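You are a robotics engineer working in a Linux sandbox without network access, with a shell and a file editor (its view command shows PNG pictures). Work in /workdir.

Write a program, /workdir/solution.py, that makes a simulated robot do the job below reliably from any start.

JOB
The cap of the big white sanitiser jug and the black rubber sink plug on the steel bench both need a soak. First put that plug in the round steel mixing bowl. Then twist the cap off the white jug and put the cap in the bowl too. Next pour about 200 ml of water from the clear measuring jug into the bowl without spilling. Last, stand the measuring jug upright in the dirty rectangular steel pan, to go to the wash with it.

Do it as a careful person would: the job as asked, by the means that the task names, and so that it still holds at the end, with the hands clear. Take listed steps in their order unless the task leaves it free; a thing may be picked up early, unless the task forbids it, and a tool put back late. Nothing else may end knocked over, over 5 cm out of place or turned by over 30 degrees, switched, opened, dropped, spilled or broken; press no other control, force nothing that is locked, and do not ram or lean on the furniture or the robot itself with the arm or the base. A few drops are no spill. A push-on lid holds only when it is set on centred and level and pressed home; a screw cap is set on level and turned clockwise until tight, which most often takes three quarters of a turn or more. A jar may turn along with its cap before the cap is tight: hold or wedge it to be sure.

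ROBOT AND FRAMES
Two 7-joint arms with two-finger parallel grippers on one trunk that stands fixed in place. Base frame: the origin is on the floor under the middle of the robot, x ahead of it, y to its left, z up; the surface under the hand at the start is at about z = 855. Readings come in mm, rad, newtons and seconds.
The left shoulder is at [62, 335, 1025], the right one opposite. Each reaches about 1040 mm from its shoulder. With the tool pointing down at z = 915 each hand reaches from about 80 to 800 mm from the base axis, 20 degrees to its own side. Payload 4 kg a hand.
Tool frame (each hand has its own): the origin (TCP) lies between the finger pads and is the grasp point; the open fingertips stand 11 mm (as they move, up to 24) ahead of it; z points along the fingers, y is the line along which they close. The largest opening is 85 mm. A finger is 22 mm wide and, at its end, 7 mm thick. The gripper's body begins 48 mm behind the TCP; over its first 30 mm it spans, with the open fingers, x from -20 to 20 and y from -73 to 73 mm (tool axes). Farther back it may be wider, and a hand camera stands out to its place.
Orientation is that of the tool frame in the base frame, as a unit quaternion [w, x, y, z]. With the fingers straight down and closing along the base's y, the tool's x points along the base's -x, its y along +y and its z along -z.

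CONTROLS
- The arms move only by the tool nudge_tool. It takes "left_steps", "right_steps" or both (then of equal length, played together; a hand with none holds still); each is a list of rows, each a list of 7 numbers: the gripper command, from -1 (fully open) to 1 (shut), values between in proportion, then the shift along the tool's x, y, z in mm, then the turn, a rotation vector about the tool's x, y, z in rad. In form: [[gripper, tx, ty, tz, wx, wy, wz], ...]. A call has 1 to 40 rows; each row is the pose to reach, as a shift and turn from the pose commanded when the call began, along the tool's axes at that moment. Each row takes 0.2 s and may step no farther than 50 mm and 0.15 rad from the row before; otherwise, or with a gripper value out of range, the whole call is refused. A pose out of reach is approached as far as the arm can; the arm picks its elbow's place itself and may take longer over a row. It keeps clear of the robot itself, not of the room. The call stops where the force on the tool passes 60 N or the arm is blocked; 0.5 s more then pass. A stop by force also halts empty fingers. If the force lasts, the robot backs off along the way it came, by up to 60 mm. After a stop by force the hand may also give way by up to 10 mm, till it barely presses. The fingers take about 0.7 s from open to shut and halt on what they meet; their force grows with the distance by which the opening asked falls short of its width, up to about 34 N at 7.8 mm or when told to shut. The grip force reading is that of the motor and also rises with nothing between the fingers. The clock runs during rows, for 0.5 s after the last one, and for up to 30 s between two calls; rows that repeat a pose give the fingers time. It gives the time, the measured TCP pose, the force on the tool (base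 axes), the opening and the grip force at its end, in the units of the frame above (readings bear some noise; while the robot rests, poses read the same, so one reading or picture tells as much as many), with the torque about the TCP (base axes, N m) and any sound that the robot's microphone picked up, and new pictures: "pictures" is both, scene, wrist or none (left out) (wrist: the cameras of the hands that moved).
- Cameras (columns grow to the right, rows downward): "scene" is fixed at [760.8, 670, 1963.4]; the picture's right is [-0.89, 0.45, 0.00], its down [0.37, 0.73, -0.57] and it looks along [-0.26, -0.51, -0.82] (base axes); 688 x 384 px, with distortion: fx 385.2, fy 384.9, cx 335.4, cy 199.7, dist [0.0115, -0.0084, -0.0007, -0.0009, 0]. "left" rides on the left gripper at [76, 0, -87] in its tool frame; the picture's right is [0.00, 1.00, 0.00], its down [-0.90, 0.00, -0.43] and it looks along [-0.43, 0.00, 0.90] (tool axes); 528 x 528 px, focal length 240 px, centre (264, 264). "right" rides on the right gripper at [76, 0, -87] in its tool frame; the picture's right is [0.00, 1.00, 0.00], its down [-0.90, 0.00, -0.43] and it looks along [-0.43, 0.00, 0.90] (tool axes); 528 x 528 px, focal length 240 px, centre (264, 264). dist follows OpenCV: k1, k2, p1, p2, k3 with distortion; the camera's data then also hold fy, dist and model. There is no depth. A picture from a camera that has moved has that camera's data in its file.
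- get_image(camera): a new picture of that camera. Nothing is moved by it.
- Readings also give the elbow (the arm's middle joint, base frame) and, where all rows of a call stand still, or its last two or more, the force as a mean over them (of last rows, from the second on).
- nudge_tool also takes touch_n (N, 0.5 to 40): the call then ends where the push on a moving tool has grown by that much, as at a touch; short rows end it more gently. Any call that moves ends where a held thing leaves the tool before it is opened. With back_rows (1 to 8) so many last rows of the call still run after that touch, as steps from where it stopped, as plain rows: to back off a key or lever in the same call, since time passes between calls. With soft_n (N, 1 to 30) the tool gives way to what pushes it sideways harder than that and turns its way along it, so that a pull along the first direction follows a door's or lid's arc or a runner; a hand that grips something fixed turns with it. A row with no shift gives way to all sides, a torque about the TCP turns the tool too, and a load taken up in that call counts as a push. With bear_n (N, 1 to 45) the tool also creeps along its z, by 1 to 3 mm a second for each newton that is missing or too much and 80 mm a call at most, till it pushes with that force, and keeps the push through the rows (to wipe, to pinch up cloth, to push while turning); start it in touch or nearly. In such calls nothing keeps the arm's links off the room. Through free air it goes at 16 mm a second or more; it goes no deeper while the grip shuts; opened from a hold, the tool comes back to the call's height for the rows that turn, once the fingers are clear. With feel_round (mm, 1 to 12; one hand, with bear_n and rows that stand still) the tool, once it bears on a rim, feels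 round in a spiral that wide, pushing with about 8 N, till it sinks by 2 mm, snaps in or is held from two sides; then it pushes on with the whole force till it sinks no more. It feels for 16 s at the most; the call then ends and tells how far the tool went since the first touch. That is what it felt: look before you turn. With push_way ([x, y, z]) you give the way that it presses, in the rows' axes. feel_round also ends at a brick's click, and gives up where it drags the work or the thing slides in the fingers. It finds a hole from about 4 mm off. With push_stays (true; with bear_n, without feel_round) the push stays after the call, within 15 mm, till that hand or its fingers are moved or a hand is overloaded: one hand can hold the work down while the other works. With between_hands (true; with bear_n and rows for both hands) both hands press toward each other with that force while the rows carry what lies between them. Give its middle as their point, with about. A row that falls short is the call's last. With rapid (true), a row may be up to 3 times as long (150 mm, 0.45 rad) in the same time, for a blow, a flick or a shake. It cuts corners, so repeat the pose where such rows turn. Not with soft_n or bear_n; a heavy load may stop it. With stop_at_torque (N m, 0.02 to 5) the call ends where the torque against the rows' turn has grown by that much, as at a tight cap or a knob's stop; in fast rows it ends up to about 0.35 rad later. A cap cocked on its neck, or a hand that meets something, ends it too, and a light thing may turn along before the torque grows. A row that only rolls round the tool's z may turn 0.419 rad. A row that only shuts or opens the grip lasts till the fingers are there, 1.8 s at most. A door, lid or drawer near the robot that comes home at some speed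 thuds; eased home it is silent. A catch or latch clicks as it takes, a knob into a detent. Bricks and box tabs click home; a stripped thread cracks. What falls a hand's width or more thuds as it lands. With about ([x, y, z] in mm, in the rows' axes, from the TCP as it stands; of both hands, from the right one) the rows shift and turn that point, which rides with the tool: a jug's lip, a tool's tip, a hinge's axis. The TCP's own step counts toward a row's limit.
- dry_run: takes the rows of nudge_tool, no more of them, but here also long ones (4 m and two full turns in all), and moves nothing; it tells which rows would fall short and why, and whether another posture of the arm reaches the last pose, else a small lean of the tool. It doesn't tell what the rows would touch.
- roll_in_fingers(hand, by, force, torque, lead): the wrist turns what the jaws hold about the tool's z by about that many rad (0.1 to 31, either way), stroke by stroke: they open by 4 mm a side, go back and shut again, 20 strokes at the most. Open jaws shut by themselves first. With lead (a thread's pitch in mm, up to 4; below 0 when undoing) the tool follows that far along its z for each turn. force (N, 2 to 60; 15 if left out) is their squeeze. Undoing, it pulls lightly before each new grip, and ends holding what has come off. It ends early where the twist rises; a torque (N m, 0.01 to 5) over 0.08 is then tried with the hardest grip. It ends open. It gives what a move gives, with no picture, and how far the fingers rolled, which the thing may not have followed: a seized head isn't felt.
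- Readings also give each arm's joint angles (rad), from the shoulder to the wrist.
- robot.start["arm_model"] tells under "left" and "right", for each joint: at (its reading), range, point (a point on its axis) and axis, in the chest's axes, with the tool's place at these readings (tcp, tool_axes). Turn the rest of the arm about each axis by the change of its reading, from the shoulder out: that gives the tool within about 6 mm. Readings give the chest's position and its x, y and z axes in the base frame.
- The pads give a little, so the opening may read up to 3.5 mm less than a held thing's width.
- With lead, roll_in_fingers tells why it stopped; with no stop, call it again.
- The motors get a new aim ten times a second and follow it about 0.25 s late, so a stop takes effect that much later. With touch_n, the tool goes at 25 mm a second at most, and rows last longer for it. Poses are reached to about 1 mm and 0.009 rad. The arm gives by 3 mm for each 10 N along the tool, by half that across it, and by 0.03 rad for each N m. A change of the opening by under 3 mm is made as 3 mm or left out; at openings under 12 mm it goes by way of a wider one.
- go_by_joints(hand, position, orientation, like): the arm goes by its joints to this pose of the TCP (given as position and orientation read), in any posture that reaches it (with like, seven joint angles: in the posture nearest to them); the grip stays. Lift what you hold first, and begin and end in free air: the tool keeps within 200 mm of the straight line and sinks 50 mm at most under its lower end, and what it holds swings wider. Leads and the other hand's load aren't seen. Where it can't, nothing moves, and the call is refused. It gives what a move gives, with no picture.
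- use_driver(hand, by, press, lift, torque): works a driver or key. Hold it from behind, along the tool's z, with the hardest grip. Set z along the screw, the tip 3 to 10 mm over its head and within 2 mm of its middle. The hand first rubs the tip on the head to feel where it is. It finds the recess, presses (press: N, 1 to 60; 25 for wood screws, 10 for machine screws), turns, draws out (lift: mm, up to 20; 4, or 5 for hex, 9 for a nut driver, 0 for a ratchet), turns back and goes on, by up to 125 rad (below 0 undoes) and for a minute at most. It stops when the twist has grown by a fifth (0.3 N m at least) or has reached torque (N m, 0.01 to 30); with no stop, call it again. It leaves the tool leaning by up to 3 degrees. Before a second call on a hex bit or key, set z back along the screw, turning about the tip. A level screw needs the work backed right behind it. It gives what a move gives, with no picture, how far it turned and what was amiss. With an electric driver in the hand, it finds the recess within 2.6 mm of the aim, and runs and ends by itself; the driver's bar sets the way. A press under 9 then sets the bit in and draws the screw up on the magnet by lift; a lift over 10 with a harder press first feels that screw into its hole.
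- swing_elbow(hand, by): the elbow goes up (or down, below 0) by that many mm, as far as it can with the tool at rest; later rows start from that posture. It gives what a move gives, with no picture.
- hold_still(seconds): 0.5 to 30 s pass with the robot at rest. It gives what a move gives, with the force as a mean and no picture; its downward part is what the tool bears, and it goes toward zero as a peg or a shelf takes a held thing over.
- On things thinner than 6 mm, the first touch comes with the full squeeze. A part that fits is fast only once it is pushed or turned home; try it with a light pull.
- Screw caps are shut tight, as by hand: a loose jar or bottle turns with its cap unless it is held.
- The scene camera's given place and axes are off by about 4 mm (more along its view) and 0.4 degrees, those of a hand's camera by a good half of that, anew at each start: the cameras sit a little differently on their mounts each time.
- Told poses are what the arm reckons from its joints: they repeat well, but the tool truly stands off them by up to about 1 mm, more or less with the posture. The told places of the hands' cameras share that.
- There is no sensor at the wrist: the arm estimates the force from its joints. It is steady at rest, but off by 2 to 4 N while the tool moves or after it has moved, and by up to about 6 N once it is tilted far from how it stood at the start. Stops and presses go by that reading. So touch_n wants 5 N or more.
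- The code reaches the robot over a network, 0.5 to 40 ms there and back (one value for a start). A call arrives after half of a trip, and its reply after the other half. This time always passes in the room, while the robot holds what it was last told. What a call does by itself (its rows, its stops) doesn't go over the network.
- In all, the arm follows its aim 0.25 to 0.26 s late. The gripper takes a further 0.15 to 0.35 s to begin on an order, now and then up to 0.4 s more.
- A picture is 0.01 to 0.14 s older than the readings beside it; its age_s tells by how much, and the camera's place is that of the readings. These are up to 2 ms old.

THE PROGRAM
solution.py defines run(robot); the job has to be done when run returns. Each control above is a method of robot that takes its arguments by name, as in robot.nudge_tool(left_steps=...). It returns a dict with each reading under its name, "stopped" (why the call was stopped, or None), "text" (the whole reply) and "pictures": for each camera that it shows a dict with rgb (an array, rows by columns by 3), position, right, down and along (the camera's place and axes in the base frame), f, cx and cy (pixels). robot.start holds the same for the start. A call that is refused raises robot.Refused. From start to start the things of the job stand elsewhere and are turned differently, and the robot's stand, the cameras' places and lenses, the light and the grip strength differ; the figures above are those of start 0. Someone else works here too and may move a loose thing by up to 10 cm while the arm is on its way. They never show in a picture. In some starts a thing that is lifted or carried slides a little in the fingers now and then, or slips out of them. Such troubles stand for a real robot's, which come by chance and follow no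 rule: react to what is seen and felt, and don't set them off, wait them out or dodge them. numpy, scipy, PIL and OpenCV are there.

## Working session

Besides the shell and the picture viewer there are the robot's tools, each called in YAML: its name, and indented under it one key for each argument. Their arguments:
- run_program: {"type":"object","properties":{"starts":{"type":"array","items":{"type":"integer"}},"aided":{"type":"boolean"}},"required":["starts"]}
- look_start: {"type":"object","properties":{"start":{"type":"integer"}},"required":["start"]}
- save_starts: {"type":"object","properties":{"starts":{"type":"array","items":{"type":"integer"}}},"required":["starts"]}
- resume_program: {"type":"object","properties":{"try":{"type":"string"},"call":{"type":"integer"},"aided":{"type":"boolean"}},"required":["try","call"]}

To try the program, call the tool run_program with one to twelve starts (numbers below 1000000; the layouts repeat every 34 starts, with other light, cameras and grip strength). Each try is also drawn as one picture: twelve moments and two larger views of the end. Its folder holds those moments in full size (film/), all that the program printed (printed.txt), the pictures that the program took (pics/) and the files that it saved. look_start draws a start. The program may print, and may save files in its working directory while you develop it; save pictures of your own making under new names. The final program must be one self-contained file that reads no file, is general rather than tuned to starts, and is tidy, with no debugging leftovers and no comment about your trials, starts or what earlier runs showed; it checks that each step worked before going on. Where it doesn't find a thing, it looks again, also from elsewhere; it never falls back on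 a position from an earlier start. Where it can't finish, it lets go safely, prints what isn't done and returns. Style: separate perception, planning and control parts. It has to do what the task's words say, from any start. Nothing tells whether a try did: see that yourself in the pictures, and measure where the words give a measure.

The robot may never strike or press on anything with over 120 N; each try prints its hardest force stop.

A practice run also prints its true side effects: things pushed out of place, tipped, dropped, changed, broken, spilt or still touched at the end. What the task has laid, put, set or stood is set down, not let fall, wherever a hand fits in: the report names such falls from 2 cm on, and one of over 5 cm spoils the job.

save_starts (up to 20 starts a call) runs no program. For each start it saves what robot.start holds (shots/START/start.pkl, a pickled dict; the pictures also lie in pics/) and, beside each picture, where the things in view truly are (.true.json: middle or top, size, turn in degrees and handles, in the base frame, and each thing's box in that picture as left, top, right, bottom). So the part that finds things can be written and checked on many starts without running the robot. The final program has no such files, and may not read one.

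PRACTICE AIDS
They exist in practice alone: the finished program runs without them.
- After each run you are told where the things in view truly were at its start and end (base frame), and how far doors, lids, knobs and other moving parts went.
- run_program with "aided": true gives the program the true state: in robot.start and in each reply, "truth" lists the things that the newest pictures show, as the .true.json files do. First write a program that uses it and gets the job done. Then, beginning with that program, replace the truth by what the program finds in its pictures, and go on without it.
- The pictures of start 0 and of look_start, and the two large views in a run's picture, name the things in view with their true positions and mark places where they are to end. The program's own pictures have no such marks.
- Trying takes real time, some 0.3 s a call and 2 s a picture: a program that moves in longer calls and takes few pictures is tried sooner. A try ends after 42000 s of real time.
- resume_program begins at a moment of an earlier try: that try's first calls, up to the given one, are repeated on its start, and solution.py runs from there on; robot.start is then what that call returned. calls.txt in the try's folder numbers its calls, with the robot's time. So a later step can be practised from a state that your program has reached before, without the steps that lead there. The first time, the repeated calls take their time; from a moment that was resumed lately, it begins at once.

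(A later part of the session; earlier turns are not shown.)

```bash
cd /workdir; cat > tab.py <<'E'
import json,pickle,glob,sys
for s in range(34):
    T={}
    for c in ['scene','left','right']:
        for t in json.load(open(f'shots/{s}/pics/000_{c}.true.json'))['things']:
            T.setdefault(t['name'],t)
    d=pickle.load(open(f'shots/{s}/start.pkl','rb'))
    print('---',s,d['left_position'],d['right_position'],d['chest position'],d['chest axes'][0], d['pictures']['scene']['position'], d['pictures']['scene']['f'], d['pictures']['left']['f'])
    for n,t in T.items():
        print('   ',n,t.get('centre',t.get('top')),t['size'],t['yaw'],t.get('foot_top_z'),t.get('handles',''))
E
python3 tab.py
```

```text
--- 0 [328.1, 183.1, 1258.3] [360.0, -107.4, 1259.4] [0.0, -0.0, 1025.0] [1.0, -0.0002, 0.0] [ 760.8  670.  1963.4] 385.2 240.5
    sink plug [519.0, 473.0, 871.0] [106.0, 106.0, 33.0] -116.0 [855.0, 888.0] [[519.0, 473.0, 882.0]]
    steel mixing bowl [494.0, -20.0, 917.0] [260.0, 256.0, 125.0] -44.0 [855.0, 980.0] 
    white sanitiser jug [439.0, 284.0, 1001.0] [149.0, 154.0, 293.0] -161.0 [855.0, 1148.0] [[456.0, 233.0, 1099.0]]
    lid [438.0, 286.0, 1143.0] [44.0, 44.0, 16.0] -161.0 [1135.0, 1151.0] 
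    measuring jug [408.0, -387.0, 927.0] [173.0, 120.0, 145.0] 120.0 [855.0, 1000.0] [[367.0, -318.0, 935.0]]
    gastro pan [698.0, -525.0, 859.0] [270.0, 210.0] -82.0 None 
--- 1 [308.8, 214.5, 1258.8] [368.5, -76.2, 1259.0] [-0.0, -0.0, 1025.0] [1.0, -0.0002, 0.0] [ 660.3  802.2 1876.9] 383.4 240.5
    sink plug [395.0, 519.0, 871.0] [106.0, 106.0, 33.0] -123.0 [855.0, 888.0] [[395.0, 519.0, 882.0]]
    steel mixing bowl [580.0, 83.0, 917.0] [260.0, 256.0, 125.0] -90.0 [855.0, 980.0] 
    white sanitiser jug [418.0, 331.0, 1001.0] [149.0, 154.0, 293.0] -7.0 [855.0, 1148.0] [[425.0, 385.0, 1099.0]]
    lid [418.0, 329.0, 1143.0] [44.0, 44.0, 16.0] -7.0 [1135.0, 1151.0] 
    measuring jug [500.0, -178.0, 927.0] [173.0, 120.0, 145.0] -32.0 [855.0, 1000.0] [[569.0, -220.0, 935.0]]
    gastro pan [583.0, -490.0, 859.0] [270.0, 210.0] -170.0 None 
--- 2 [324.6, 190.4, 1259.6] [369.2, -68.9, 1259.1] [0.1, -0.0, 1024.9] [1.0, -0.0002, 0.0] [ 914.2 -769.1 1857. ] 325.6 240.5
    sink plug [458.0, 565.0, 871.0] [106.0, 106.0, 33.0] 68.0 [855.0, 888.0] [[458.0, 565.0, 882.0]]
    steel mixing bowl [467.0, -30.0, 917.0] [260.0, 256.0, 125.0] -90.0 [855.0, 980.0] 
    white sanitiser jug [366.0, 353.0, 1001.0] [149.0, 154.0, 293.0] 165.0 [855.0, 1148.0] [[352.0, 301.0, 1099.0]]
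    lid [367.0, 355.0, 1143.0] [44.0, 44.0, 16.0] 165.0 [1135.0, 1151.0] 
    measuring jug [347.0, -265.0, 927.0] [173.0, 120.0, 145.0] -90.0 [855.0, 1000.0] [[347.0, -345.0, 935.0]]
    gastro pan [575.0, -522.0, 859.0] [270.0, 210.0] -86.0 None 
--- 3 [274.0, 257.5, 1258.8] [374.3, -335.6, 1129.3] [0.2, 0.1, 1024.8] [1.0, 0.0, 0.0] [ 240.9 1096.1 2132.6] 426.5 240.5
    sink plug [450.0, 592.0, 871.0] [106.0, 106.0, 33.0] -92.0 [855.0, 888.0] [[450.0, 592.0, 882.0]]
    steel mixing bowl [505.0, 65.0, 917.0] [260.0, 256.0, 125.0] 7.0 [855.0, 980.0] 
    white sanitiser jug [440.0, 402.0, 1001.0] [149.0, 154.0, 293.0] -68.0 [855.0, 1148.0] [[490.0, 422.0, 1099.0]]
    lid [438.0, 401.0, 1143.0] [44.0, 44.0, 16.0] -68.0 [1135.0, 1151.0] 
    measuring jug [397.0, -179.0, 927.0] [173.0, 120.0, 145.0] -89.0 [855.0, 1000.0] [[399.0, -259.0, 935.0]]
    gastro pan [503.0, -506.0, 859.0] [270.0, 210.0] 173.0 None 
    steam pan [503.0, -506.0, 905.0] [325.0, 265.0, 100.0] 173.0 [855.0, 955.0] 
--- 4 [293.7, 354.1, 1259.1] [373.5, -334.8, 1129.3] [-0.2, 0.0, 1024.9] [1.0, 0.0, 0.0] [ 469.8  952.4 1924.9] 331.4 240.5
    sink plug [497.0, 699.0, 871.0] [106.0, 106.0, 33.0] -95.0 [855.0, 888.0] [[497.0, 699.0, 882.0]]
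    steel mixing bowl [476.0, 44.0, 917.0] [260.0, 256.0, 125.0] 138.0 [855.0, 980.0] 
    white sanitiser jug [595.0, 528.0, 1001.0] [149.0, 154.0, 293.0] -2.0 [855.0, 1148.0] [[597.0, 582.0, 1099.0]]
    lid [595.0, 526.0, 1143.0] [44.0, 44.0, 16.0] -2.0 [1135.0, 1151.0] 
    measuring jug [452.0, -265.0, 927.0] [173.0, 120.0, 145.0] -96.0 [855.0, 1000.0] [[444.0, -345.0, 935.0]]
    gastro pan [710.0, -339.0, 859.0] [270.0, 210.0] -90.0 None 
    steam pan [710.0, -339.0, 905.0] [325.0, 265.0, 100.0] -90.0 [855.0, 955.0] 
--- 5 [271.8, 260.3, 1258.6] [373.6, -335.5, 1129.5] [-0.1, -0.0, 1024.8] [1.0, 0.0, 0.0] [ 679.4 -725.  1980.2] 296.1 240.5
    sink plug [377.0, 620.0, 871.0] [106.0, 106.0, 33.0] -94.0 [855.0, 888.0] [[377.0, 620.0, 882.0]]
    steel mixing bowl [448.0, 149.0, 917.0] [260.0, 256.0, 125.0] -90.0 [855.0, 980.0] 
    white sanitiser jug [477.0, 434.0, 1001.0] [149.0, 154.0, 293.0] -125.0 [855.0, 1148.0] [[521.0, 403.0, 1099.0]]
    lid [475.0, 435.0, 1143.0] [44.0, 44.0, 16.0] -125.0 [1135.0, 1151.0] 
    measuring jug [381.0, -108.0, 927.0] [173.0, 120.0, 145.0] -172.0 [855.0, 1000.0] [[301.0, -119.0, 935.0]]
    gastro pan [608.0, -433.0, 859.0] [270.0, 210.0] -40.0 None 
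    steam pan [608.0, -433.0, 905.0] [325.0, 265.0, 100.0] -40.0 [855.0, 955.0] 
--- 6 [310.4, 212.2, 1259.0] [366.8, -84.2, 1259.1] [0.1, 0.1, 1024.9] [1.0, 0.0, 0.0] [ 763.1  790.3 1936.6] 415.0 240.5
    sink plug [400.0, 550.0, 871.0] [106.0, 106.0, 33.0] 178.0 [855.0, 888.0] [[400.0, 550.0, 882.0]]
    steel mixing bowl [630.0, 87.0, 917.0] [260.0, 256.0, 125.0] -90.0 [855.0, 980.0] 
    white sanitiser jug [438.0, 363.0, 1001.0] [149.0, 154.0, 293.0] -27.0 [855.0, 1148.0] [[462.0, 411.0, 1099.0]]
    lid [437.0, 361.0, 1143.0] [44.0, 44.0, 16.0] -27.0 [1135.0, 1151.0] 
    measuring jug [575.0, -161.0, 927.0] [173.0, 120.0, 145.0] 152.0 [855.0, 1000.0] [[504.0, -123.0, 935.0]]
    gastro pan [697.0, -478.0, 859.0] [270.0, 210.0] 142.0 None 
--- 7 [361.7, 101.3, 1259.3] [345.7, -148.1, 1259.1] [-0.1, 0.0, 1024.7] [1.0, -0.0002, 0.0] [ 906.7 -748.  1983.1] 383.1 240.5
    sink plug [398.0, 472.0, 871.0] [106.0, 106.0, 33.0] -24.0 [855.0, 888.0] [[398.0, 472.0, 882.0]]
    steel mixing bowl [580.0, -97.0, 917.0] [260.0, 256.0, 125.0] -90.0 [855.0, 980.0] 
    white sanitiser jug [503.0, 130.0, 1001.0] [149.0, 154.0, 293.0] -82.0 [855.0, 1148.0] [[557.0, 137.0, 1099.0]]
    lid [501.0, 130.0, 1143.0] [44.0, 44.0, 16.0] -82.0 [1135.0, 1151.0] 
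    measuring jug [397.0, -395.0, 927.0] [173.0, 120.0, 145.0] 30.0 [855.0, 1000.0] [[466.0, -355.0, 935.0]]
    gastro pan [710.0, -577.0, 859.0] [270.0, 210.0] -90.0 None 
--- 8 [292.3, 236.9, 1280.1] [373.5, -335.6, 1128.9] [0.0, 0.1, 1024.8] [1.0, 0.0, 0.0] [ 596.5 1122.6 2042.3] 526.2 240.5
    sink plug [377.0, 468.0, 871.0] [106.0, 106.0, 33.0] -178.0 [855.0, 888.0] [[377.0, 468.0, 882.0]]
    steel mixing bowl [454.0, 67.0, 917.0] [260.0, 256.0, 125.0] -90.0 [855.0, 980.0] 
    white sanitiser jug [532.0, 484.0, 1001.0] [149.0, 154.0, 293.0] 95.0 [855.0, 1148.0] [[478.0, 479.0, 1099.0]]
    lid [534.0, 484.0, 1143.0] [44.0, 44.0, 16.0] 95.0 [1135.0, 1151.0] 
    measuring jug [443.0, -199.0, 927.0] [173.0, 120.0, 145.0] -92.0 [855.0, 1000.0] [[440.0, -279.0, 935.0]]
    gastro pan [662.0, -331.0, 859.0] [270.0, 210.0] -87.0 None 
    steam pan [662.0, -331.0, 905.0] [325.0, 265.0, 100.0] -87.0 [855.0, 955.0] 
--- 9 [303.8, 345.3, 1258.8] [373.6, -335.4, 1129.4] [0.0, 0.1, 1024.7] [1.0, 0.0, 0.0] [ 656.4  833.6 1901.8] 375.7 240.5
    sink plug [436.0, 585.0, 871.0] [106.0, 106.0, 33.0] -6.0 [855.0, 888.0] [[436.0, 585.0, 882.0]]
    steel mixing bowl [444.0, 145.0, 917.0] [260.0, 256.0, 125.0] 161.0 [855.0, 980.0] 
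    white sanitiser jug [480.0, 416.0, 1001.0] [149.0, 154.0, 293.0] 72.0 [855.0, 1148.0] [[429.0, 432.0, 1099.0]]
    lid [482.0, 415.0, 1143.0] [44.0, 44.0, 16.0] 72.0 [1135.0, 1151.0] 
    measuring jug [349.0, -146.0, 927.0] [173.0, 120.0, 145.0] -140.0 [855.0, 1000.0] [[287.0, -198.0, 935.0]]
    gastro pan [651.0, -335.0, 859.0] [270.0, 210.0] 90.0 None 
    steam pan [651.0, -335.0, 905.0] [325.0, 265.0, 100.0] 90.0 [855.0, 955.0] 
--- 10 [318.8, 200.1, 1258.9] [358.7, -114.6, 1258.7] [-0.0, 0.0, 1024.9] [1.0, -0.0002, 0.0] [ 507.8  823.3 1891.2] 355.0 240.5
    sink plug [437.0, 534.0, 871.0] [106.0, 106.0, 33.0] 99.0 [855.0, 888.0] [[437.0, 534.0, 882.0]]
    steel mixing bowl [520.0, -30.0, 917.0] [260.0, 256.0, 125.0] -90.0 [855.0, 980.0] 
    white sanitiser jug [461.0, 213.0, 1001.0] [149.0, 154.0, 293.0] 108.0 [855.0, 1148.0] [[410.0, 196.0, 1099.0]]
    lid [463.0, 214.0, 1143.0] [44.0, 44.0, 16.0] 108.0 [1135.0, 1151.0] 
    measuring jug [400.0, -265.0, 927.0] [173.0, 120.0, 145.0] -90.0 [855.0, 1000.0] [[400.0, -345.0, 935.0]]
    gastro pan [624.0, -492.0, 859.0] [270.0, 210.0] 97.0 None 
--- 11 [316.9, 201.7, 1258.4] [366.8, -84.3, 1259.1] [0.1, 0.0, 1024.8] [1.0, -0.0002, 0.0] [ 862.2  704.1 1896.1] 402.1 240.5
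    sink plug [544.0, 488.0, 871.0] [106.0, 106.0, 33.0] -109.0 [855.0, 888.0] [[544.0, 488.0, 882.0]]
    steel mixing bowl [527.0, -26.0, 917.0] [260.0, 256.0, 125.0] 179.0 [855.0, 980.0] 
    white sanitiser jug [478.0, 287.0, 1001.0] [149.0, 154.0, 293.0] 155.0 [855.0, 1148.0] [[456.0, 238.0, 1099.0]]
    lid [479.0, 289.0, 1143.0] [44.0, 44.0, 16.0] 155.0 [1135.0, 1151.0] 
    measuring jug [443.0, -283.0, 927.0] [173.0, 120.0, 145.0] 133.0 [855.0, 1000.0] [[389.0, -224.0, 935.0]]
    gastro pan [710.0, -508.0, 859.0] [270.0, 210.0] -90.0 None 
--- 12 [224.5, 301.7, 1258.7] [373.4, -335.3, 1129.4] [-0.0, -0.1, 1024.9] [1.0, 0.0, 0.0] [ 818.9 1015.1 2284.7] 499.4 240.5
    sink plug [338.0, 674.0, 871.0] [106.0, 106.0, 33.0] -160.0 [855.0, 888.0] [[338.0, 674.0, 882.0]]
    steel mixing bowl [410.0, 159.0, 917.0] [260.0, 256.0, 125.0] -88.0 [855.0, 980.0] 
    white sanitiser jug [360.0, 476.0, 1001.0] [149.0, 154.0, 293.0] 96.0 [855.0, 1148.0] [[306.0, 471.0, 1099.0]]
    lid [362.0, 476.0, 1143.0] [44.0, 44.0, 16.0] 96.0 [1135.0, 1151.0] 
    measuring jug [519.0, -83.0, 927.0] [173.0, 120.0, 145.0] -18.0 [855.0, 1000.0] [[595.0, -108.0, 935.0]]
    gastro pan [609.0, -397.0, 859.0] [270.0, 210.0] 158.0 None 
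    steam pan [609.0, -397.0, 905.0] [325.0, 265.0, 100.0] 158.0 [855.0, 955.0] 
--- 13 [304.1, 221.2, 1258.5] [372.6, -52.3, 1258.3] [-0.1, -0.1, 1024.7] [1.0, -0.0002, 0.0] [ 903.3 -663.5 2020.8] 299.6 240.5
    sink plug [392.0, 657.0, 871.0] [106.0, 106.0, 33.0] 90.0 [855.0, 888.0] [[392.0, 657.0, 882.0]]
    steel mixing bowl [472.0, 104.0, 917.0] [260.0, 256.0, 125.0] -8.0 [855.0, 980.0] 
    white sanitiser jug [452.0, 364.0, 1001.0] [149.0, 154.0, 293.0] 57.0 [855.0, 1148.0] [[407.0, 394.0, 1099.0]]
    lid [454.0, 363.0, 1143.0] [44.0, 44.0, 16.0] 57.0 [1135.0, 1151.0] 
    measuring jug [562.0, -195.0, 927.0] [173.0, 120.0, 145.0] -128.0 [855.0, 1000.0] [[512.0, -258.0, 935.0]]
    gastro pan [642.0, -512.0, 859.0] [270.0, 210.0] 161.0 None 
--- 14 [283.8, 247.0, 1258.4] [373.9, -335.7, 1129.1] [-0.0, -0.1, 1024.8] [1.0, 0.0, 0.0] [ 865.2  800.4 2330.1] 515.0 240.5
    sink plug [398.0, 550.0, 871.0] [106.0, 106.0, 33.0] 66.0 [855.0, 888.0] [[398.0, 550.0, 882.0]]
    steel mixing bowl [532.0, 74.0, 917.0] [260.0, 256.0, 125.0] 76.0 [855.0, 980.0] 
    white sanitiser jug [462.0, 350.0, 1001.0] [149.0, 154.0, 293.0] 11.0 [855.0, 1148.0] [[452.0, 403.0, 1099.0]]
    lid [462.0, 348.0, 1143.0] [44.0, 44.0, 16.0] 11.0 [1135.0, 1151.0] 
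    measuring jug [390.0, -228.0, 927.0] [173.0, 120.0, 145.0] -138.0 [855.0, 1000.0] [[331.0, -282.0, 935.0]]
    gastro pan [634.0, -519.0, 859.0] [270.0, 210.0] 7.0 None 
    steam pan [634.0, -519.0, 905.0] [325.0, 265.0, 100.0] 7.0 [855.0, 955.0] 
--- 15 [288.6, 241.6, 1258.6] [373.6, -335.8, 1129.0] [-0.1, -0.1, 1024.7] [1.0, 0.0, 0.0] [ 129.7 -618.2 2081.9] 398.2 240.5
    sink plug [455.0, 660.0, 871.0] [106.0, 106.0, 33.0] -167.0 [855.0, 888.0] [[455.0, 660.0, 882.0]]
    steel mixing bowl [580.0, 96.0, 917.0] [260.0, 256.0, 125.0] -90.0 [855.0, 980.0] 
    white sanitiser jug [596.0, 335.0, 1001.0] [149.0, 154.0, 293.0] 98.0 [855.0, 1148.0] [[543.0, 327.0, 1099.0]]
    lid [598.0, 335.0, 1143.0] [44.0, 44.0, 16.0] 98.0 [1135.0, 1151.0] 
    measuring jug [366.0, 26.0, 927.0] [173.0, 120.0, 145.0] 97.0 [855.0, 1000.0] [[356.0, 105.0, 935.0]]
    gastro pan [677.0, -479.0, 859.0] [270.0, 210.0] -106.0 None 
    steam pan [677.0, -479.0, 905.0] [325.0, 265.0, 100.0] -106.0 [855.0, 955.0] 
--- 16 [313.8, 207.7, 1279.7] [366.2, -85.5, 1259.0] [0.2, 0.1, 1024.9] [1.0, -0.0002, 0.0] [  817.2 -1167.9  1900.5] 449.8 240.5
    sink plug [471.0, 576.0, 871.0] [106.0, 106.0, 33.0] -109.0 [855.0, 888.0] [[471.0, 576.0, 882.0]]
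    steel mixing bowl [404.0, -29.0, 917.0] [260.0, 256.0, 125.0] -173.0 [855.0, 980.0] 
    white sanitiser jug [469.0, 224.0, 1001.0] [149.0, 154.0, 293.0] 86.0 [855.0, 1148.0] [[415.0, 228.0, 1099.0]]
    lid [471.0, 224.0, 1143.0] [44.0, 44.0, 16.0] 86.0 [1135.0, 1151.0] 
    measuring jug [413.0, -283.0, 927.0] [173.0, 120.0, 145.0] 176.0 [855.0, 1000.0] [[333.0, -278.0, 935.0]]
    gastro pan [445.0, -512.0, 859.0] [270.0, 210.0] -1.0 None 
--- 17 [284.7, 246.0, 1258.7] [369.7, -68.3, 1259.1] [0.0, -0.2, 1024.6] [1.0, -0.0002, 0.0] [ 586.6  665.1 1999.7] 344.3 240.5
    sink plug [554.0, 536.0, 871.0] [106.0, 106.0, 33.0] 66.0 [855.0, 888.0] [[554.0, 536.0, 882.0]]
    steel mixing bowl [427.0, 43.0, 917.0] [260.0, 256.0, 125.0] -4.0 [855.0, 980.0] 
    white sanitiser jug [362.0, 333.0, 1001.0] [149.0, 154.0, 293.0] 133.0 [855.0, 1148.0] [[323.0, 297.0, 1099.0]]
    lid [364.0, 335.0, 1143.0] [44.0, 44.0, 16.0] 133.0 [1135.0, 1151.0] 
    measuring jug [377.0, -174.0, 927.0] [173.0, 120.0, 145.0] -178.0 [855.0, 1000.0] [[297.0, -177.0, 935.0]]
    gastro pan [523.0, -457.0, 859.0] [270.0, 210.0] 79.0 None 
--- 18 [286.1, 244.1, 1259.2] [373.4, -335.3, 1129.2] [0.1, -0.0, 1024.7] [1.0, 0.0, 0.0] [-708.3  596.1 1991.2] 526.2 240.5
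    sink plug [405.0, 659.0, 871.0] [106.0, 106.0, 33.0] 30.0 [855.0, 888.0] [[405.0, 659.0, 882.0]]
    steel mixing bowl [473.0, 131.0, 917.0] [260.0, 256.0, 125.0] 100.0 [855.0, 980.0] 
    white sanitiser jug [486.0, 439.0, 1001.0] [149.0, 154.0, 293.0] -21.0 [855.0, 1148.0] [[505.0, 489.0, 1099.0]]
    lid [485.0, 437.0, 1143.0] [44.0, 44.0, 16.0] -21.0 [1135.0, 1151.0] 
    measuring jug [378.0, -178.0, 927.0] [173.0, 120.0, 145.0] 15.0 [855.0, 1000.0] [[456.0, -158.0, 935.0]]
    gastro pan [630.0, -432.0, 859.0] [270.0, 210.0] -90.0 None 
    steam pan [630.0, -432.0, 905.0] [325.0, 265.0, 100.0] -90.0 [855.0, 955.0] 
--- 19 [283.8, 247.4, 1258.9] [373.7, -335.3, 1129.1] [0.0, 0.2, 1024.7] [1.0, 0.0, 0.0] [ 765.   840.  1957.7] 389.9 240.5
    sink plug [355.0, 665.0, 871.0] [106.0, 106.0, 33.0] 3.0 [855.0, 888.0] [[355.0, 665.0, 882.0]]
    steel mixing bowl [519.0, 107.0, 917.0] [260.0, 256.0, 125.0] -17.0 [855.0, 980.0] 
    white sanitiser jug [475.0, 405.0, 1001.0] [149.0, 154.0, 293.0] -116.0 [855.0, 1148.0] [[523.0, 381.0, 1099.0]]
    lid [473.0, 406.0, 1143.0] [44.0, 44.0, 16.0] -116.0 [1135.0, 1151.0] 
    measuring jug [521.0, -188.0, 927.0] [173.0, 120.0, 145.0] 150.0 [855.0, 1000.0] [[452.0, -148.0, 935.0]]
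    gastro pan [594.0, -521.0, 859.0] [270.0, 210.0] 7.0 None 
    steam pan [594.0, -521.0, 905.0] [325.0, 265.0, 100.0] 7.0 [855.0, 955.0] 
--- 20 [268.4, 263.7, 1259.1] [373.7, -335.5, 1129.1] [0.0, 0.2, 1024.9] [1.0, 0.0, 0.0] [ 853.9  881.6 1890.9] 456.4 240.5
    sink plug [364.0, 674.0, 871.0] [106.0, 106.0, 33.0] 167.0 [855.0, 888.0] [[364.0, 674.0, 882.0]]
    steel mixing bowl [530.0, 103.0, 917.0] [260.0, 256.0, 125.0] -90.0 [855.0, 980.0] 
    white sanitiser jug [376.0, 362.0, 1001.0] [149.0, 154.0, 293.0] -38.0 [855.0, 1148.0] [[410.0, 404.0, 1099.0]]
    lid [375.0, 360.0, 1143.0] [44.0, 44.0, 16.0] -38.0 [1135.0, 1151.0] 
    measuring jug [461.0, -138.0, 927.0] [173.0, 120.0, 145.0] 159.0 [855.0, 1000.0] [[386.0, -110.0, 935.0]]
    gastro pan [579.0, -447.0, 859.0] [270.0, 210.0] 59.0 None 
    steam pan [579.0, -447.0, 905.0] [325.0, 265.0, 100.0] 59.0 [855.0, 955.0] 
--- 21 [278.2, 252.8, 1259.1] [373.5, -335.4, 1128.9] [0.1, 0.0, 1024.8] [1.0, 0.0, 0.0] [ 541.9 1059.6 2341.7] 408.1 240.5
    sink plug [409.0, 718.0, 871.0] [106.0, 106.0, 33.0] 135.0 [855.0, 888.0] [[409.0, 718.0, 882.0]]
    steel mixing bowl [432.0, 95.0, 917.0] [260.0, 256.0, 125.0] 167.0 [855.0, 980.0] 
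    white sanitiser jug [510.0, 437.0, 1001.0] [149.0, 154.0, 293.0] -129.0 [855.0, 1148.0] [[551.0, 402.0, 1099.0]]
    lid [508.0, 438.0, 1143.0] [44.0, 44.0, 16.0] -129.0 [1135.0, 1151.0] 
    measuring jug [427.0, -184.0, 927.0] [173.0, 120.0, 145.0] 151.0 [855.0, 1000.0] [[357.0, -145.0, 935.0]]
    gastro pan [681.0, -410.0, 859.0] [270.0, 210.0] -90.0 None 
    steam pan [681.0, -410.0, 905.0] [325.0, 265.0, 100.0] -90.0 [855.0, 955.0] 
--- 22 [329.1, 181.7, 1259.2] [370.8, -62.0, 1259.2] [-0.1, 0.0, 1024.8] [1.0, -0.0002, 0.0] [  927.5 -1050.5  2122.9] 418.9 240.5
    sink plug [618.0, 495.0, 871.0] [106.0, 106.0, 33.0] 90.0 [855.0, 888.0] [[618.0, 495.0, 882.0]]
    steel mixing bowl [479.0, 29.0, 917.0] [260.0, 256.0, 125.0] -95.0 [855.0, 980.0] 
    white sanitiser jug [407.0, 325.0, 1001.0] [149.0, 154.0, 293.0] 10.0 [855.0, 1148.0] [[397.0, 378.0, 1099.0]]
    lid [407.0, 323.0, 1143.0] [44.0, 44.0, 16.0] 10.0 [1135.0, 1151.0] 
    measuring jug [402.0, -291.0, 927.0] [173.0, 120.0, 145.0] 85.0 [855.0, 1000.0] [[409.0, -210.0, 935.0]]
    gastro pan [710.0, -499.0, 859.0] [270.0, 210.0] -90.0 None 
--- 23 [324.7, 325.5, 1259.2] [373.0, -45.2, 1258.8] [-0.1, 0.1, 1024.9] [1.0, -0.0002, 0.0] [ 850.2 -863.7 2288.8] 378.3 240.5
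    sink plug [471.0, 673.0, 871.0] [106.0, 106.0, 33.0] 33.0 [855.0, 888.0] [[471.0, 673.0, 882.0]]
    steel mixing bowl [500.0, 86.0, 917.0] [260.0, 256.0, 125.0] 93.0 [855.0, 980.0] 
    white sanitiser jug [495.0, 353.0, 1001.0] [149.0, 154.0, 293.0] -145.0 [855.0, 1148.0] [[526.0, 309.0, 1099.0]]
    lid [494.0, 355.0, 1143.0] [44.0, 44.0, 16.0] -145.0 [1135.0, 1151.0] 
    measuring jug [592.0, -167.0, 927.0] [173.0, 120.0, 145.0] -94.0 [855.0, 1000.0] [[587.0, -247.0, 935.0]]
    gastro pan [642.0, -471.0, 859.0] [270.0, 210.0] -169.0 None 
--- 24 [330.3, 180.1, 1259.0] [348.7, -141.3, 1258.8] [-0.0, 0.1, 1024.7] [1.0, -0.0002, 0.0] [  802.1 -1039.6  2171.3] 411.8 240.5
    sink plug [574.0, 448.0, 871.0] [106.0, 106.0, 33.0] -105.0 [855.0, 888.0] [[574.0, 448.0, 882.0]]
    steel mixing bowl [523.0, -32.0, 917.0] [260.0, 256.0, 125.0] 89.0 [855.0, 980.0] 
    white sanitiser jug [520.0, 260.0, 1001.0] [149.0, 154.0, 293.0] -66.0 [855.0, 1148.0] [[569.0, 281.0, 1099.0]]
    lid [518.0, 259.0, 1143.0] [44.0, 44.0, 16.0] -66.0 [1135.0, 1151.0] 
    measuring jug [420.0, -430.0, 927.0] [173.0, 120.0, 145.0] 102.0 [855.0, 1000.0] [[402.0, -351.0, 935.0]]
    gastro pan [664.0, -516.0, 859.0] [270.0, 210.0] 89.0 None 
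--- 25 [294.4, 233.8, 1259.0] [372.3, -49.9, 1257.5] [-0.2, -0.0, 1024.8] [1.0, -0.0002, 0.0] [ 879.  -630.9 1952.9] 434.9 240.5
    sink plug [396.0, 584.0, 871.0] [106.0, 106.0, 33.0] 112.0 [855.0, 888.0] [[396.0, 584.0, 882.0]]
    steel mixing bowl [415.0, -15.0, 917.0] [260.0, 256.0, 125.0] -179.0 [855.0, 980.0] 
    white sanitiser jug [402.0, 303.0, 1001.0] [149.0, 154.0, 293.0] 30.0 [855.0, 1148.0] [[375.0, 349.0, 1099.0]]
    lid [403.0, 301.0, 1143.0] [44.0, 44.0, 16.0] 30.0 [1135.0, 1151.0] 
    measuring jug [448.0, -282.0, 927.0] [173.0, 120.0, 145.0] -137.0 [855.0, 1000.0] [[390.0, -337.0, 935.0]]
    gastro pan [481.0, -541.0, 859.0] [270.0, 210.0] 176.0 None 
--- 26 [299.9, 227.4, 1258.9] [374.3, -334.9, 1129.5] [-0.1, -0.0, 1024.8] [1.0, 0.0, 0.0] [ 976.3 -984.  2041.7] 407.6 240.5
    sink plug [441.0, 704.0, 871.0] [106.0, 106.0, 33.0] -91.0 [855.0, 888.0] [[441.0, 704.0, 882.0]]
    steel mixing bowl [535.0, 109.0, 917.0] [260.0, 256.0, 125.0] 87.0 [855.0, 980.0] 
    white sanitiser jug [470.0, 421.0, 1001.0] [149.0, 154.0, 293.0] -21.0 [855.0, 1148.0] [[489.0, 471.0, 1099.0]]
    lid [469.0, 419.0, 1143.0] [44.0, 44.0, 16.0] -21.0 [1135.0, 1151.0] 
    measuring jug [465.0, -343.0, 927.0] [173.0, 120.0, 145.0] -62.0 [855.0, 1000.0] [[502.0, -414.0, 935.0]]
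    gastro pan [710.0, -373.0, 859.0] [270.0, 210.0] -90.0 None 
    steam pan [710.0, -373.0, 905.0] [325.0, 265.0, 100.0] -90.0 [855.0, 955.0] 
--- 27 [326.8, 186.7, 1258.8] [357.1, -118.5, 1259.5] [-0.0, 0.0, 1024.8] [1.0, -0.0002, 0.0] [ 585.5  608.6 2010.8] 361.8 240.5
    sink plug [444.0, 467.0, 871.0] [106.0, 106.0, 33.0] 161.0 [855.0, 888.0] [[444.0, 467.0, 882.0]]
    steel mixing bowl [487.0, -30.0, 917.0] [260.0, 256.0, 125.0] 86.0 [855.0, 980.0] 
    white sanitiser jug [485.0, 229.0, 1001.0] [149.0, 154.0, 293.0] 149.0 [855.0, 1148.0] [[457.0, 183.0, 1099.0]]
    lid [486.0, 231.0, 1143.0] [44.0, 44.0, 16.0] 149.0 [1135.0, 1151.0] 
    measuring jug [412.0, -296.0, 927.0] [173.0, 120.0, 145.0] 81.0 [855.0, 1000.0] [[424.0, -216.0, 935.0]]
    gastro pan [650.0, -510.0, 859.0] [270.0, 210.0] -90.0 None 
--- 28 [272.7, 259.3, 1258.4] [372.5, -50.1, 1257.6] [0.0, -0.0, 1024.6] [1.0, -0.0002, 0.0] [ 666.3  783.7 1816.6] 365.0 240.5
    sink plug [543.0, 461.0, 871.0] [106.0, 106.0, 33.0] -155.0 [855.0, 888.0] [[543.0, 461.0, 882.0]]
    steel mixing bowl [530.0, 98.0, 917.0] [260.0, 256.0, 125.0] -90.0 [855.0, 980.0] 
    white sanitiser jug [349.0, 411.0, 1001.0] [149.0, 154.0, 293.0] 147.0 [855.0, 1148.0] [[319.0, 366.0, 1099.0]]
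    lid [350.0, 413.0, 1143.0] [44.0, 44.0, 16.0] 147.0 [1135.0, 1151.0] 
    measuring jug [456.0, -152.0, 927.0] [173.0, 120.0, 145.0] -124.0 [855.0, 1000.0] [[410.0, -218.0, 935.0]]
    gastro pan [530.0, -484.0, 859.0] [270.0, 210.0] -49.0 None 
--- 29 [280.1, 364.5, 1259.1] [374.0, -335.2, 1129.3] [-0.1, 0.2, 1024.8] [1.0, 0.0, 0.0] [ 863.3  876.5 1909.1] 414.4 240.5
    sink plug [454.0, 666.0, 871.0] [106.0, 106.0, 33.0] -30.0 [855.0, 888.0] [[454.0, 666.0, 882.0]]
    steel mixing bowl [412.0, 151.0, 917.0] [260.0, 256.0, 125.0] -77.0 [855.0, 980.0] 
    white sanitiser jug [457.0, 460.0, 1001.0] [149.0, 154.0, 293.0] 35.0 [855.0, 1148.0] [[426.0, 504.0, 1099.0]]
    lid [458.0, 458.0, 1143.0] [44.0, 44.0, 16.0] 35.0 [1135.0, 1151.0] 
    measuring jug [467.0, -203.0, 927.0] [173.0, 120.0, 145.0] -73.0 [855.0, 1000.0] [[490.0, -280.0, 935.0]]
    gastro pan [710.0, -339.0, 859.0] [270.0, 210.0] -90.0 None 
    steam pan [710.0, -339.0, 905.0] [325.0, 265.0, 100.0] -90.0 [855.0, 955.0] 
--- 30 [308.9, 214.0, 1259.2] [373.7, -335.6, 1129.2] [-0.1, -0.1, 1024.8] [1.0, 0.0, 0.0] [ 491.1 1141.6 2087.6] 479.4 240.5
    sink plug [431.0, 539.0, 871.0] [106.0, 106.0, 33.0] -149.0 [855.0, 888.0] [[431.0, 539.0, 882.0]]
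    steel mixing bowl [472.0, 37.0, 917.0] [260.0, 256.0, 125.0] -170.0 [855.0, 980.0] 
    white sanitiser jug [432.0, 317.0, 1001.0] [149.0, 154.0, 293.0] -49.0 [855.0, 1148.0] [[472.0, 353.0, 1099.0]]
    lid [430.0, 316.0, 1143.0] [44.0, 44.0, 16.0] -49.0 [1135.0, 1151.0] 
    measuring jug [391.0, -279.0, 927.0] [173.0, 120.0, 145.0] -9.0 [855.0, 1000.0] [[471.0, -292.0, 935.0]]
    gastro pan [658.0, -408.0, 859.0] [270.0, 210.0] 88.0 None 
    steam pan [658.0, -408.0, 905.0] [325.0, 265.0, 100.0] 88.0 [855.0, 955.0] 
--- 31 [283.7, 247.1, 1279.9] [373.4, -335.3, 1129.0] [0.1, 0.1, 1024.7] [1.0, 0.0, 0.0] [ 715.9  996.7 2220.5] 483.5 240.5
    sink plug [404.0, 571.0, 871.0] [106.0, 106.0, 33.0] -93.0 [855.0, 888.0] [[404.0, 571.0, 882.0]]
    steel mixing bowl [512.0, 137.0, 917.0] [260.0, 256.0, 125.0] -109.0 [855.0, 980.0] 
    white sanitiser jug [497.0, 408.0, 1001.0] [149.0, 154.0, 293.0] -10.0 [855.0, 1148.0] [[506.0, 461.0, 1099.0]]
    lid [497.0, 406.0, 1143.0] [44.0, 44.0, 16.0] -10.0 [1135.0, 1151.0] 
    measuring jug [374.0, -177.0, 927.0] [173.0, 120.0, 145.0] 99.0 [855.0, 1000.0] [[361.0, -97.0, 935.0]]
    gastro pan [648.0, -426.0, 859.0] [270.0, 210.0] -3.0 None 
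    steam pan [648.0, -426.0, 905.0] [325.0, 265.0, 100.0] -3.0 [855.0, 955.0] 
--- 32 [297.6, 230.2, 1259.5] [371.5, -58.4, 1258.9] [-0.0, -0.1, 1024.7] [1.0, 0.0, 0.0] [ 967.1  543.8 2048.7] 447.5 240.5
    sink plug [478.0, 618.0, 871.0] [106.0, 106.0, 33.0] 92.0 [855.0, 888.0] [[478.0, 618.0, 882.0]]
    steel mixing bowl [500.0, 17.0, 917.0] [260.0, 256.0, 125.0] -98.0 [855.0, 980.0] 
    white sanitiser jug [498.0, 302.0, 1001.0] [149.0, 154.0, 293.0] 93.0 [855.0, 1148.0] [[444.0, 299.0, 1099.0]]
    lid [500.0, 302.0, 1143.0] [44.0, 44.0, 16.0] 93.0 [1135.0, 1151.0] 
    measuring jug [424.0, -303.0, 927.0] [173.0, 120.0, 145.0] 18.0 [855.0, 1000.0] [[500.0, -278.0, 935.0]]
    gastro pan [691.0, -460.0, 859.0] [270.0, 210.0] -90.0 None 
--- 33 [297.3, 230.1, 1259.0] [368.7, -73.8, 1259.1] [-0.0, -0.0, 1024.8] [1.0, -0.0002, 0.0] [ 489.2  936.8 1734.5] 362.9 240.5
    sink plug [400.0, 532.0, 871.0] [106.0, 106.0, 33.0] -14.0 [855.0, 888.0] [[400.0, 532.0, 882.0]]
    steel mixing bowl [420.0, 27.0, 917.0] [260.0, 256.0, 125.0] 86.0 [855.0, 980.0] 
    white sanitiser jug [439.0, 331.0, 1001.0] [149.0, 154.0, 293.0] 79.0 [855.0, 1148.0] [[386.0, 342.0, 1099.0]]
    lid [441.0, 331.0, 1143.0] [44.0, 44.0, 16.0] 79.0 [1135.0, 1151.0] 
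    measuring jug [474.0, -252.0, 927.0] [173.0, 120.0, 145.0] -165.0 [855.0, 1000.0] [[396.0, -273.0, 935.0]]
    gastro pan [533.0, -522.0, 859.0] [270.0, 210.0] 15.0 None 
```

```bash
cd /workdir; mkdir -p view; python3 -c "
from PIL import Image, ImageDraw
for k in range(4):
    W=Image.new('RGB',(688*3,384*3))
    for i in range(9):
        s=k*9+i
        if s>33: break
        im=Image.open(f'shots/{s}/pics/000_scene.png').convert('RGB'); ImageDraw.Draw(im).text((5,5),str(s),fill='yellow')
        W.paste(im,(688*(i%3),384*(i//3)))
    W.save(f'view/scenes{k}.png')
"
```

```text
(no output)
```

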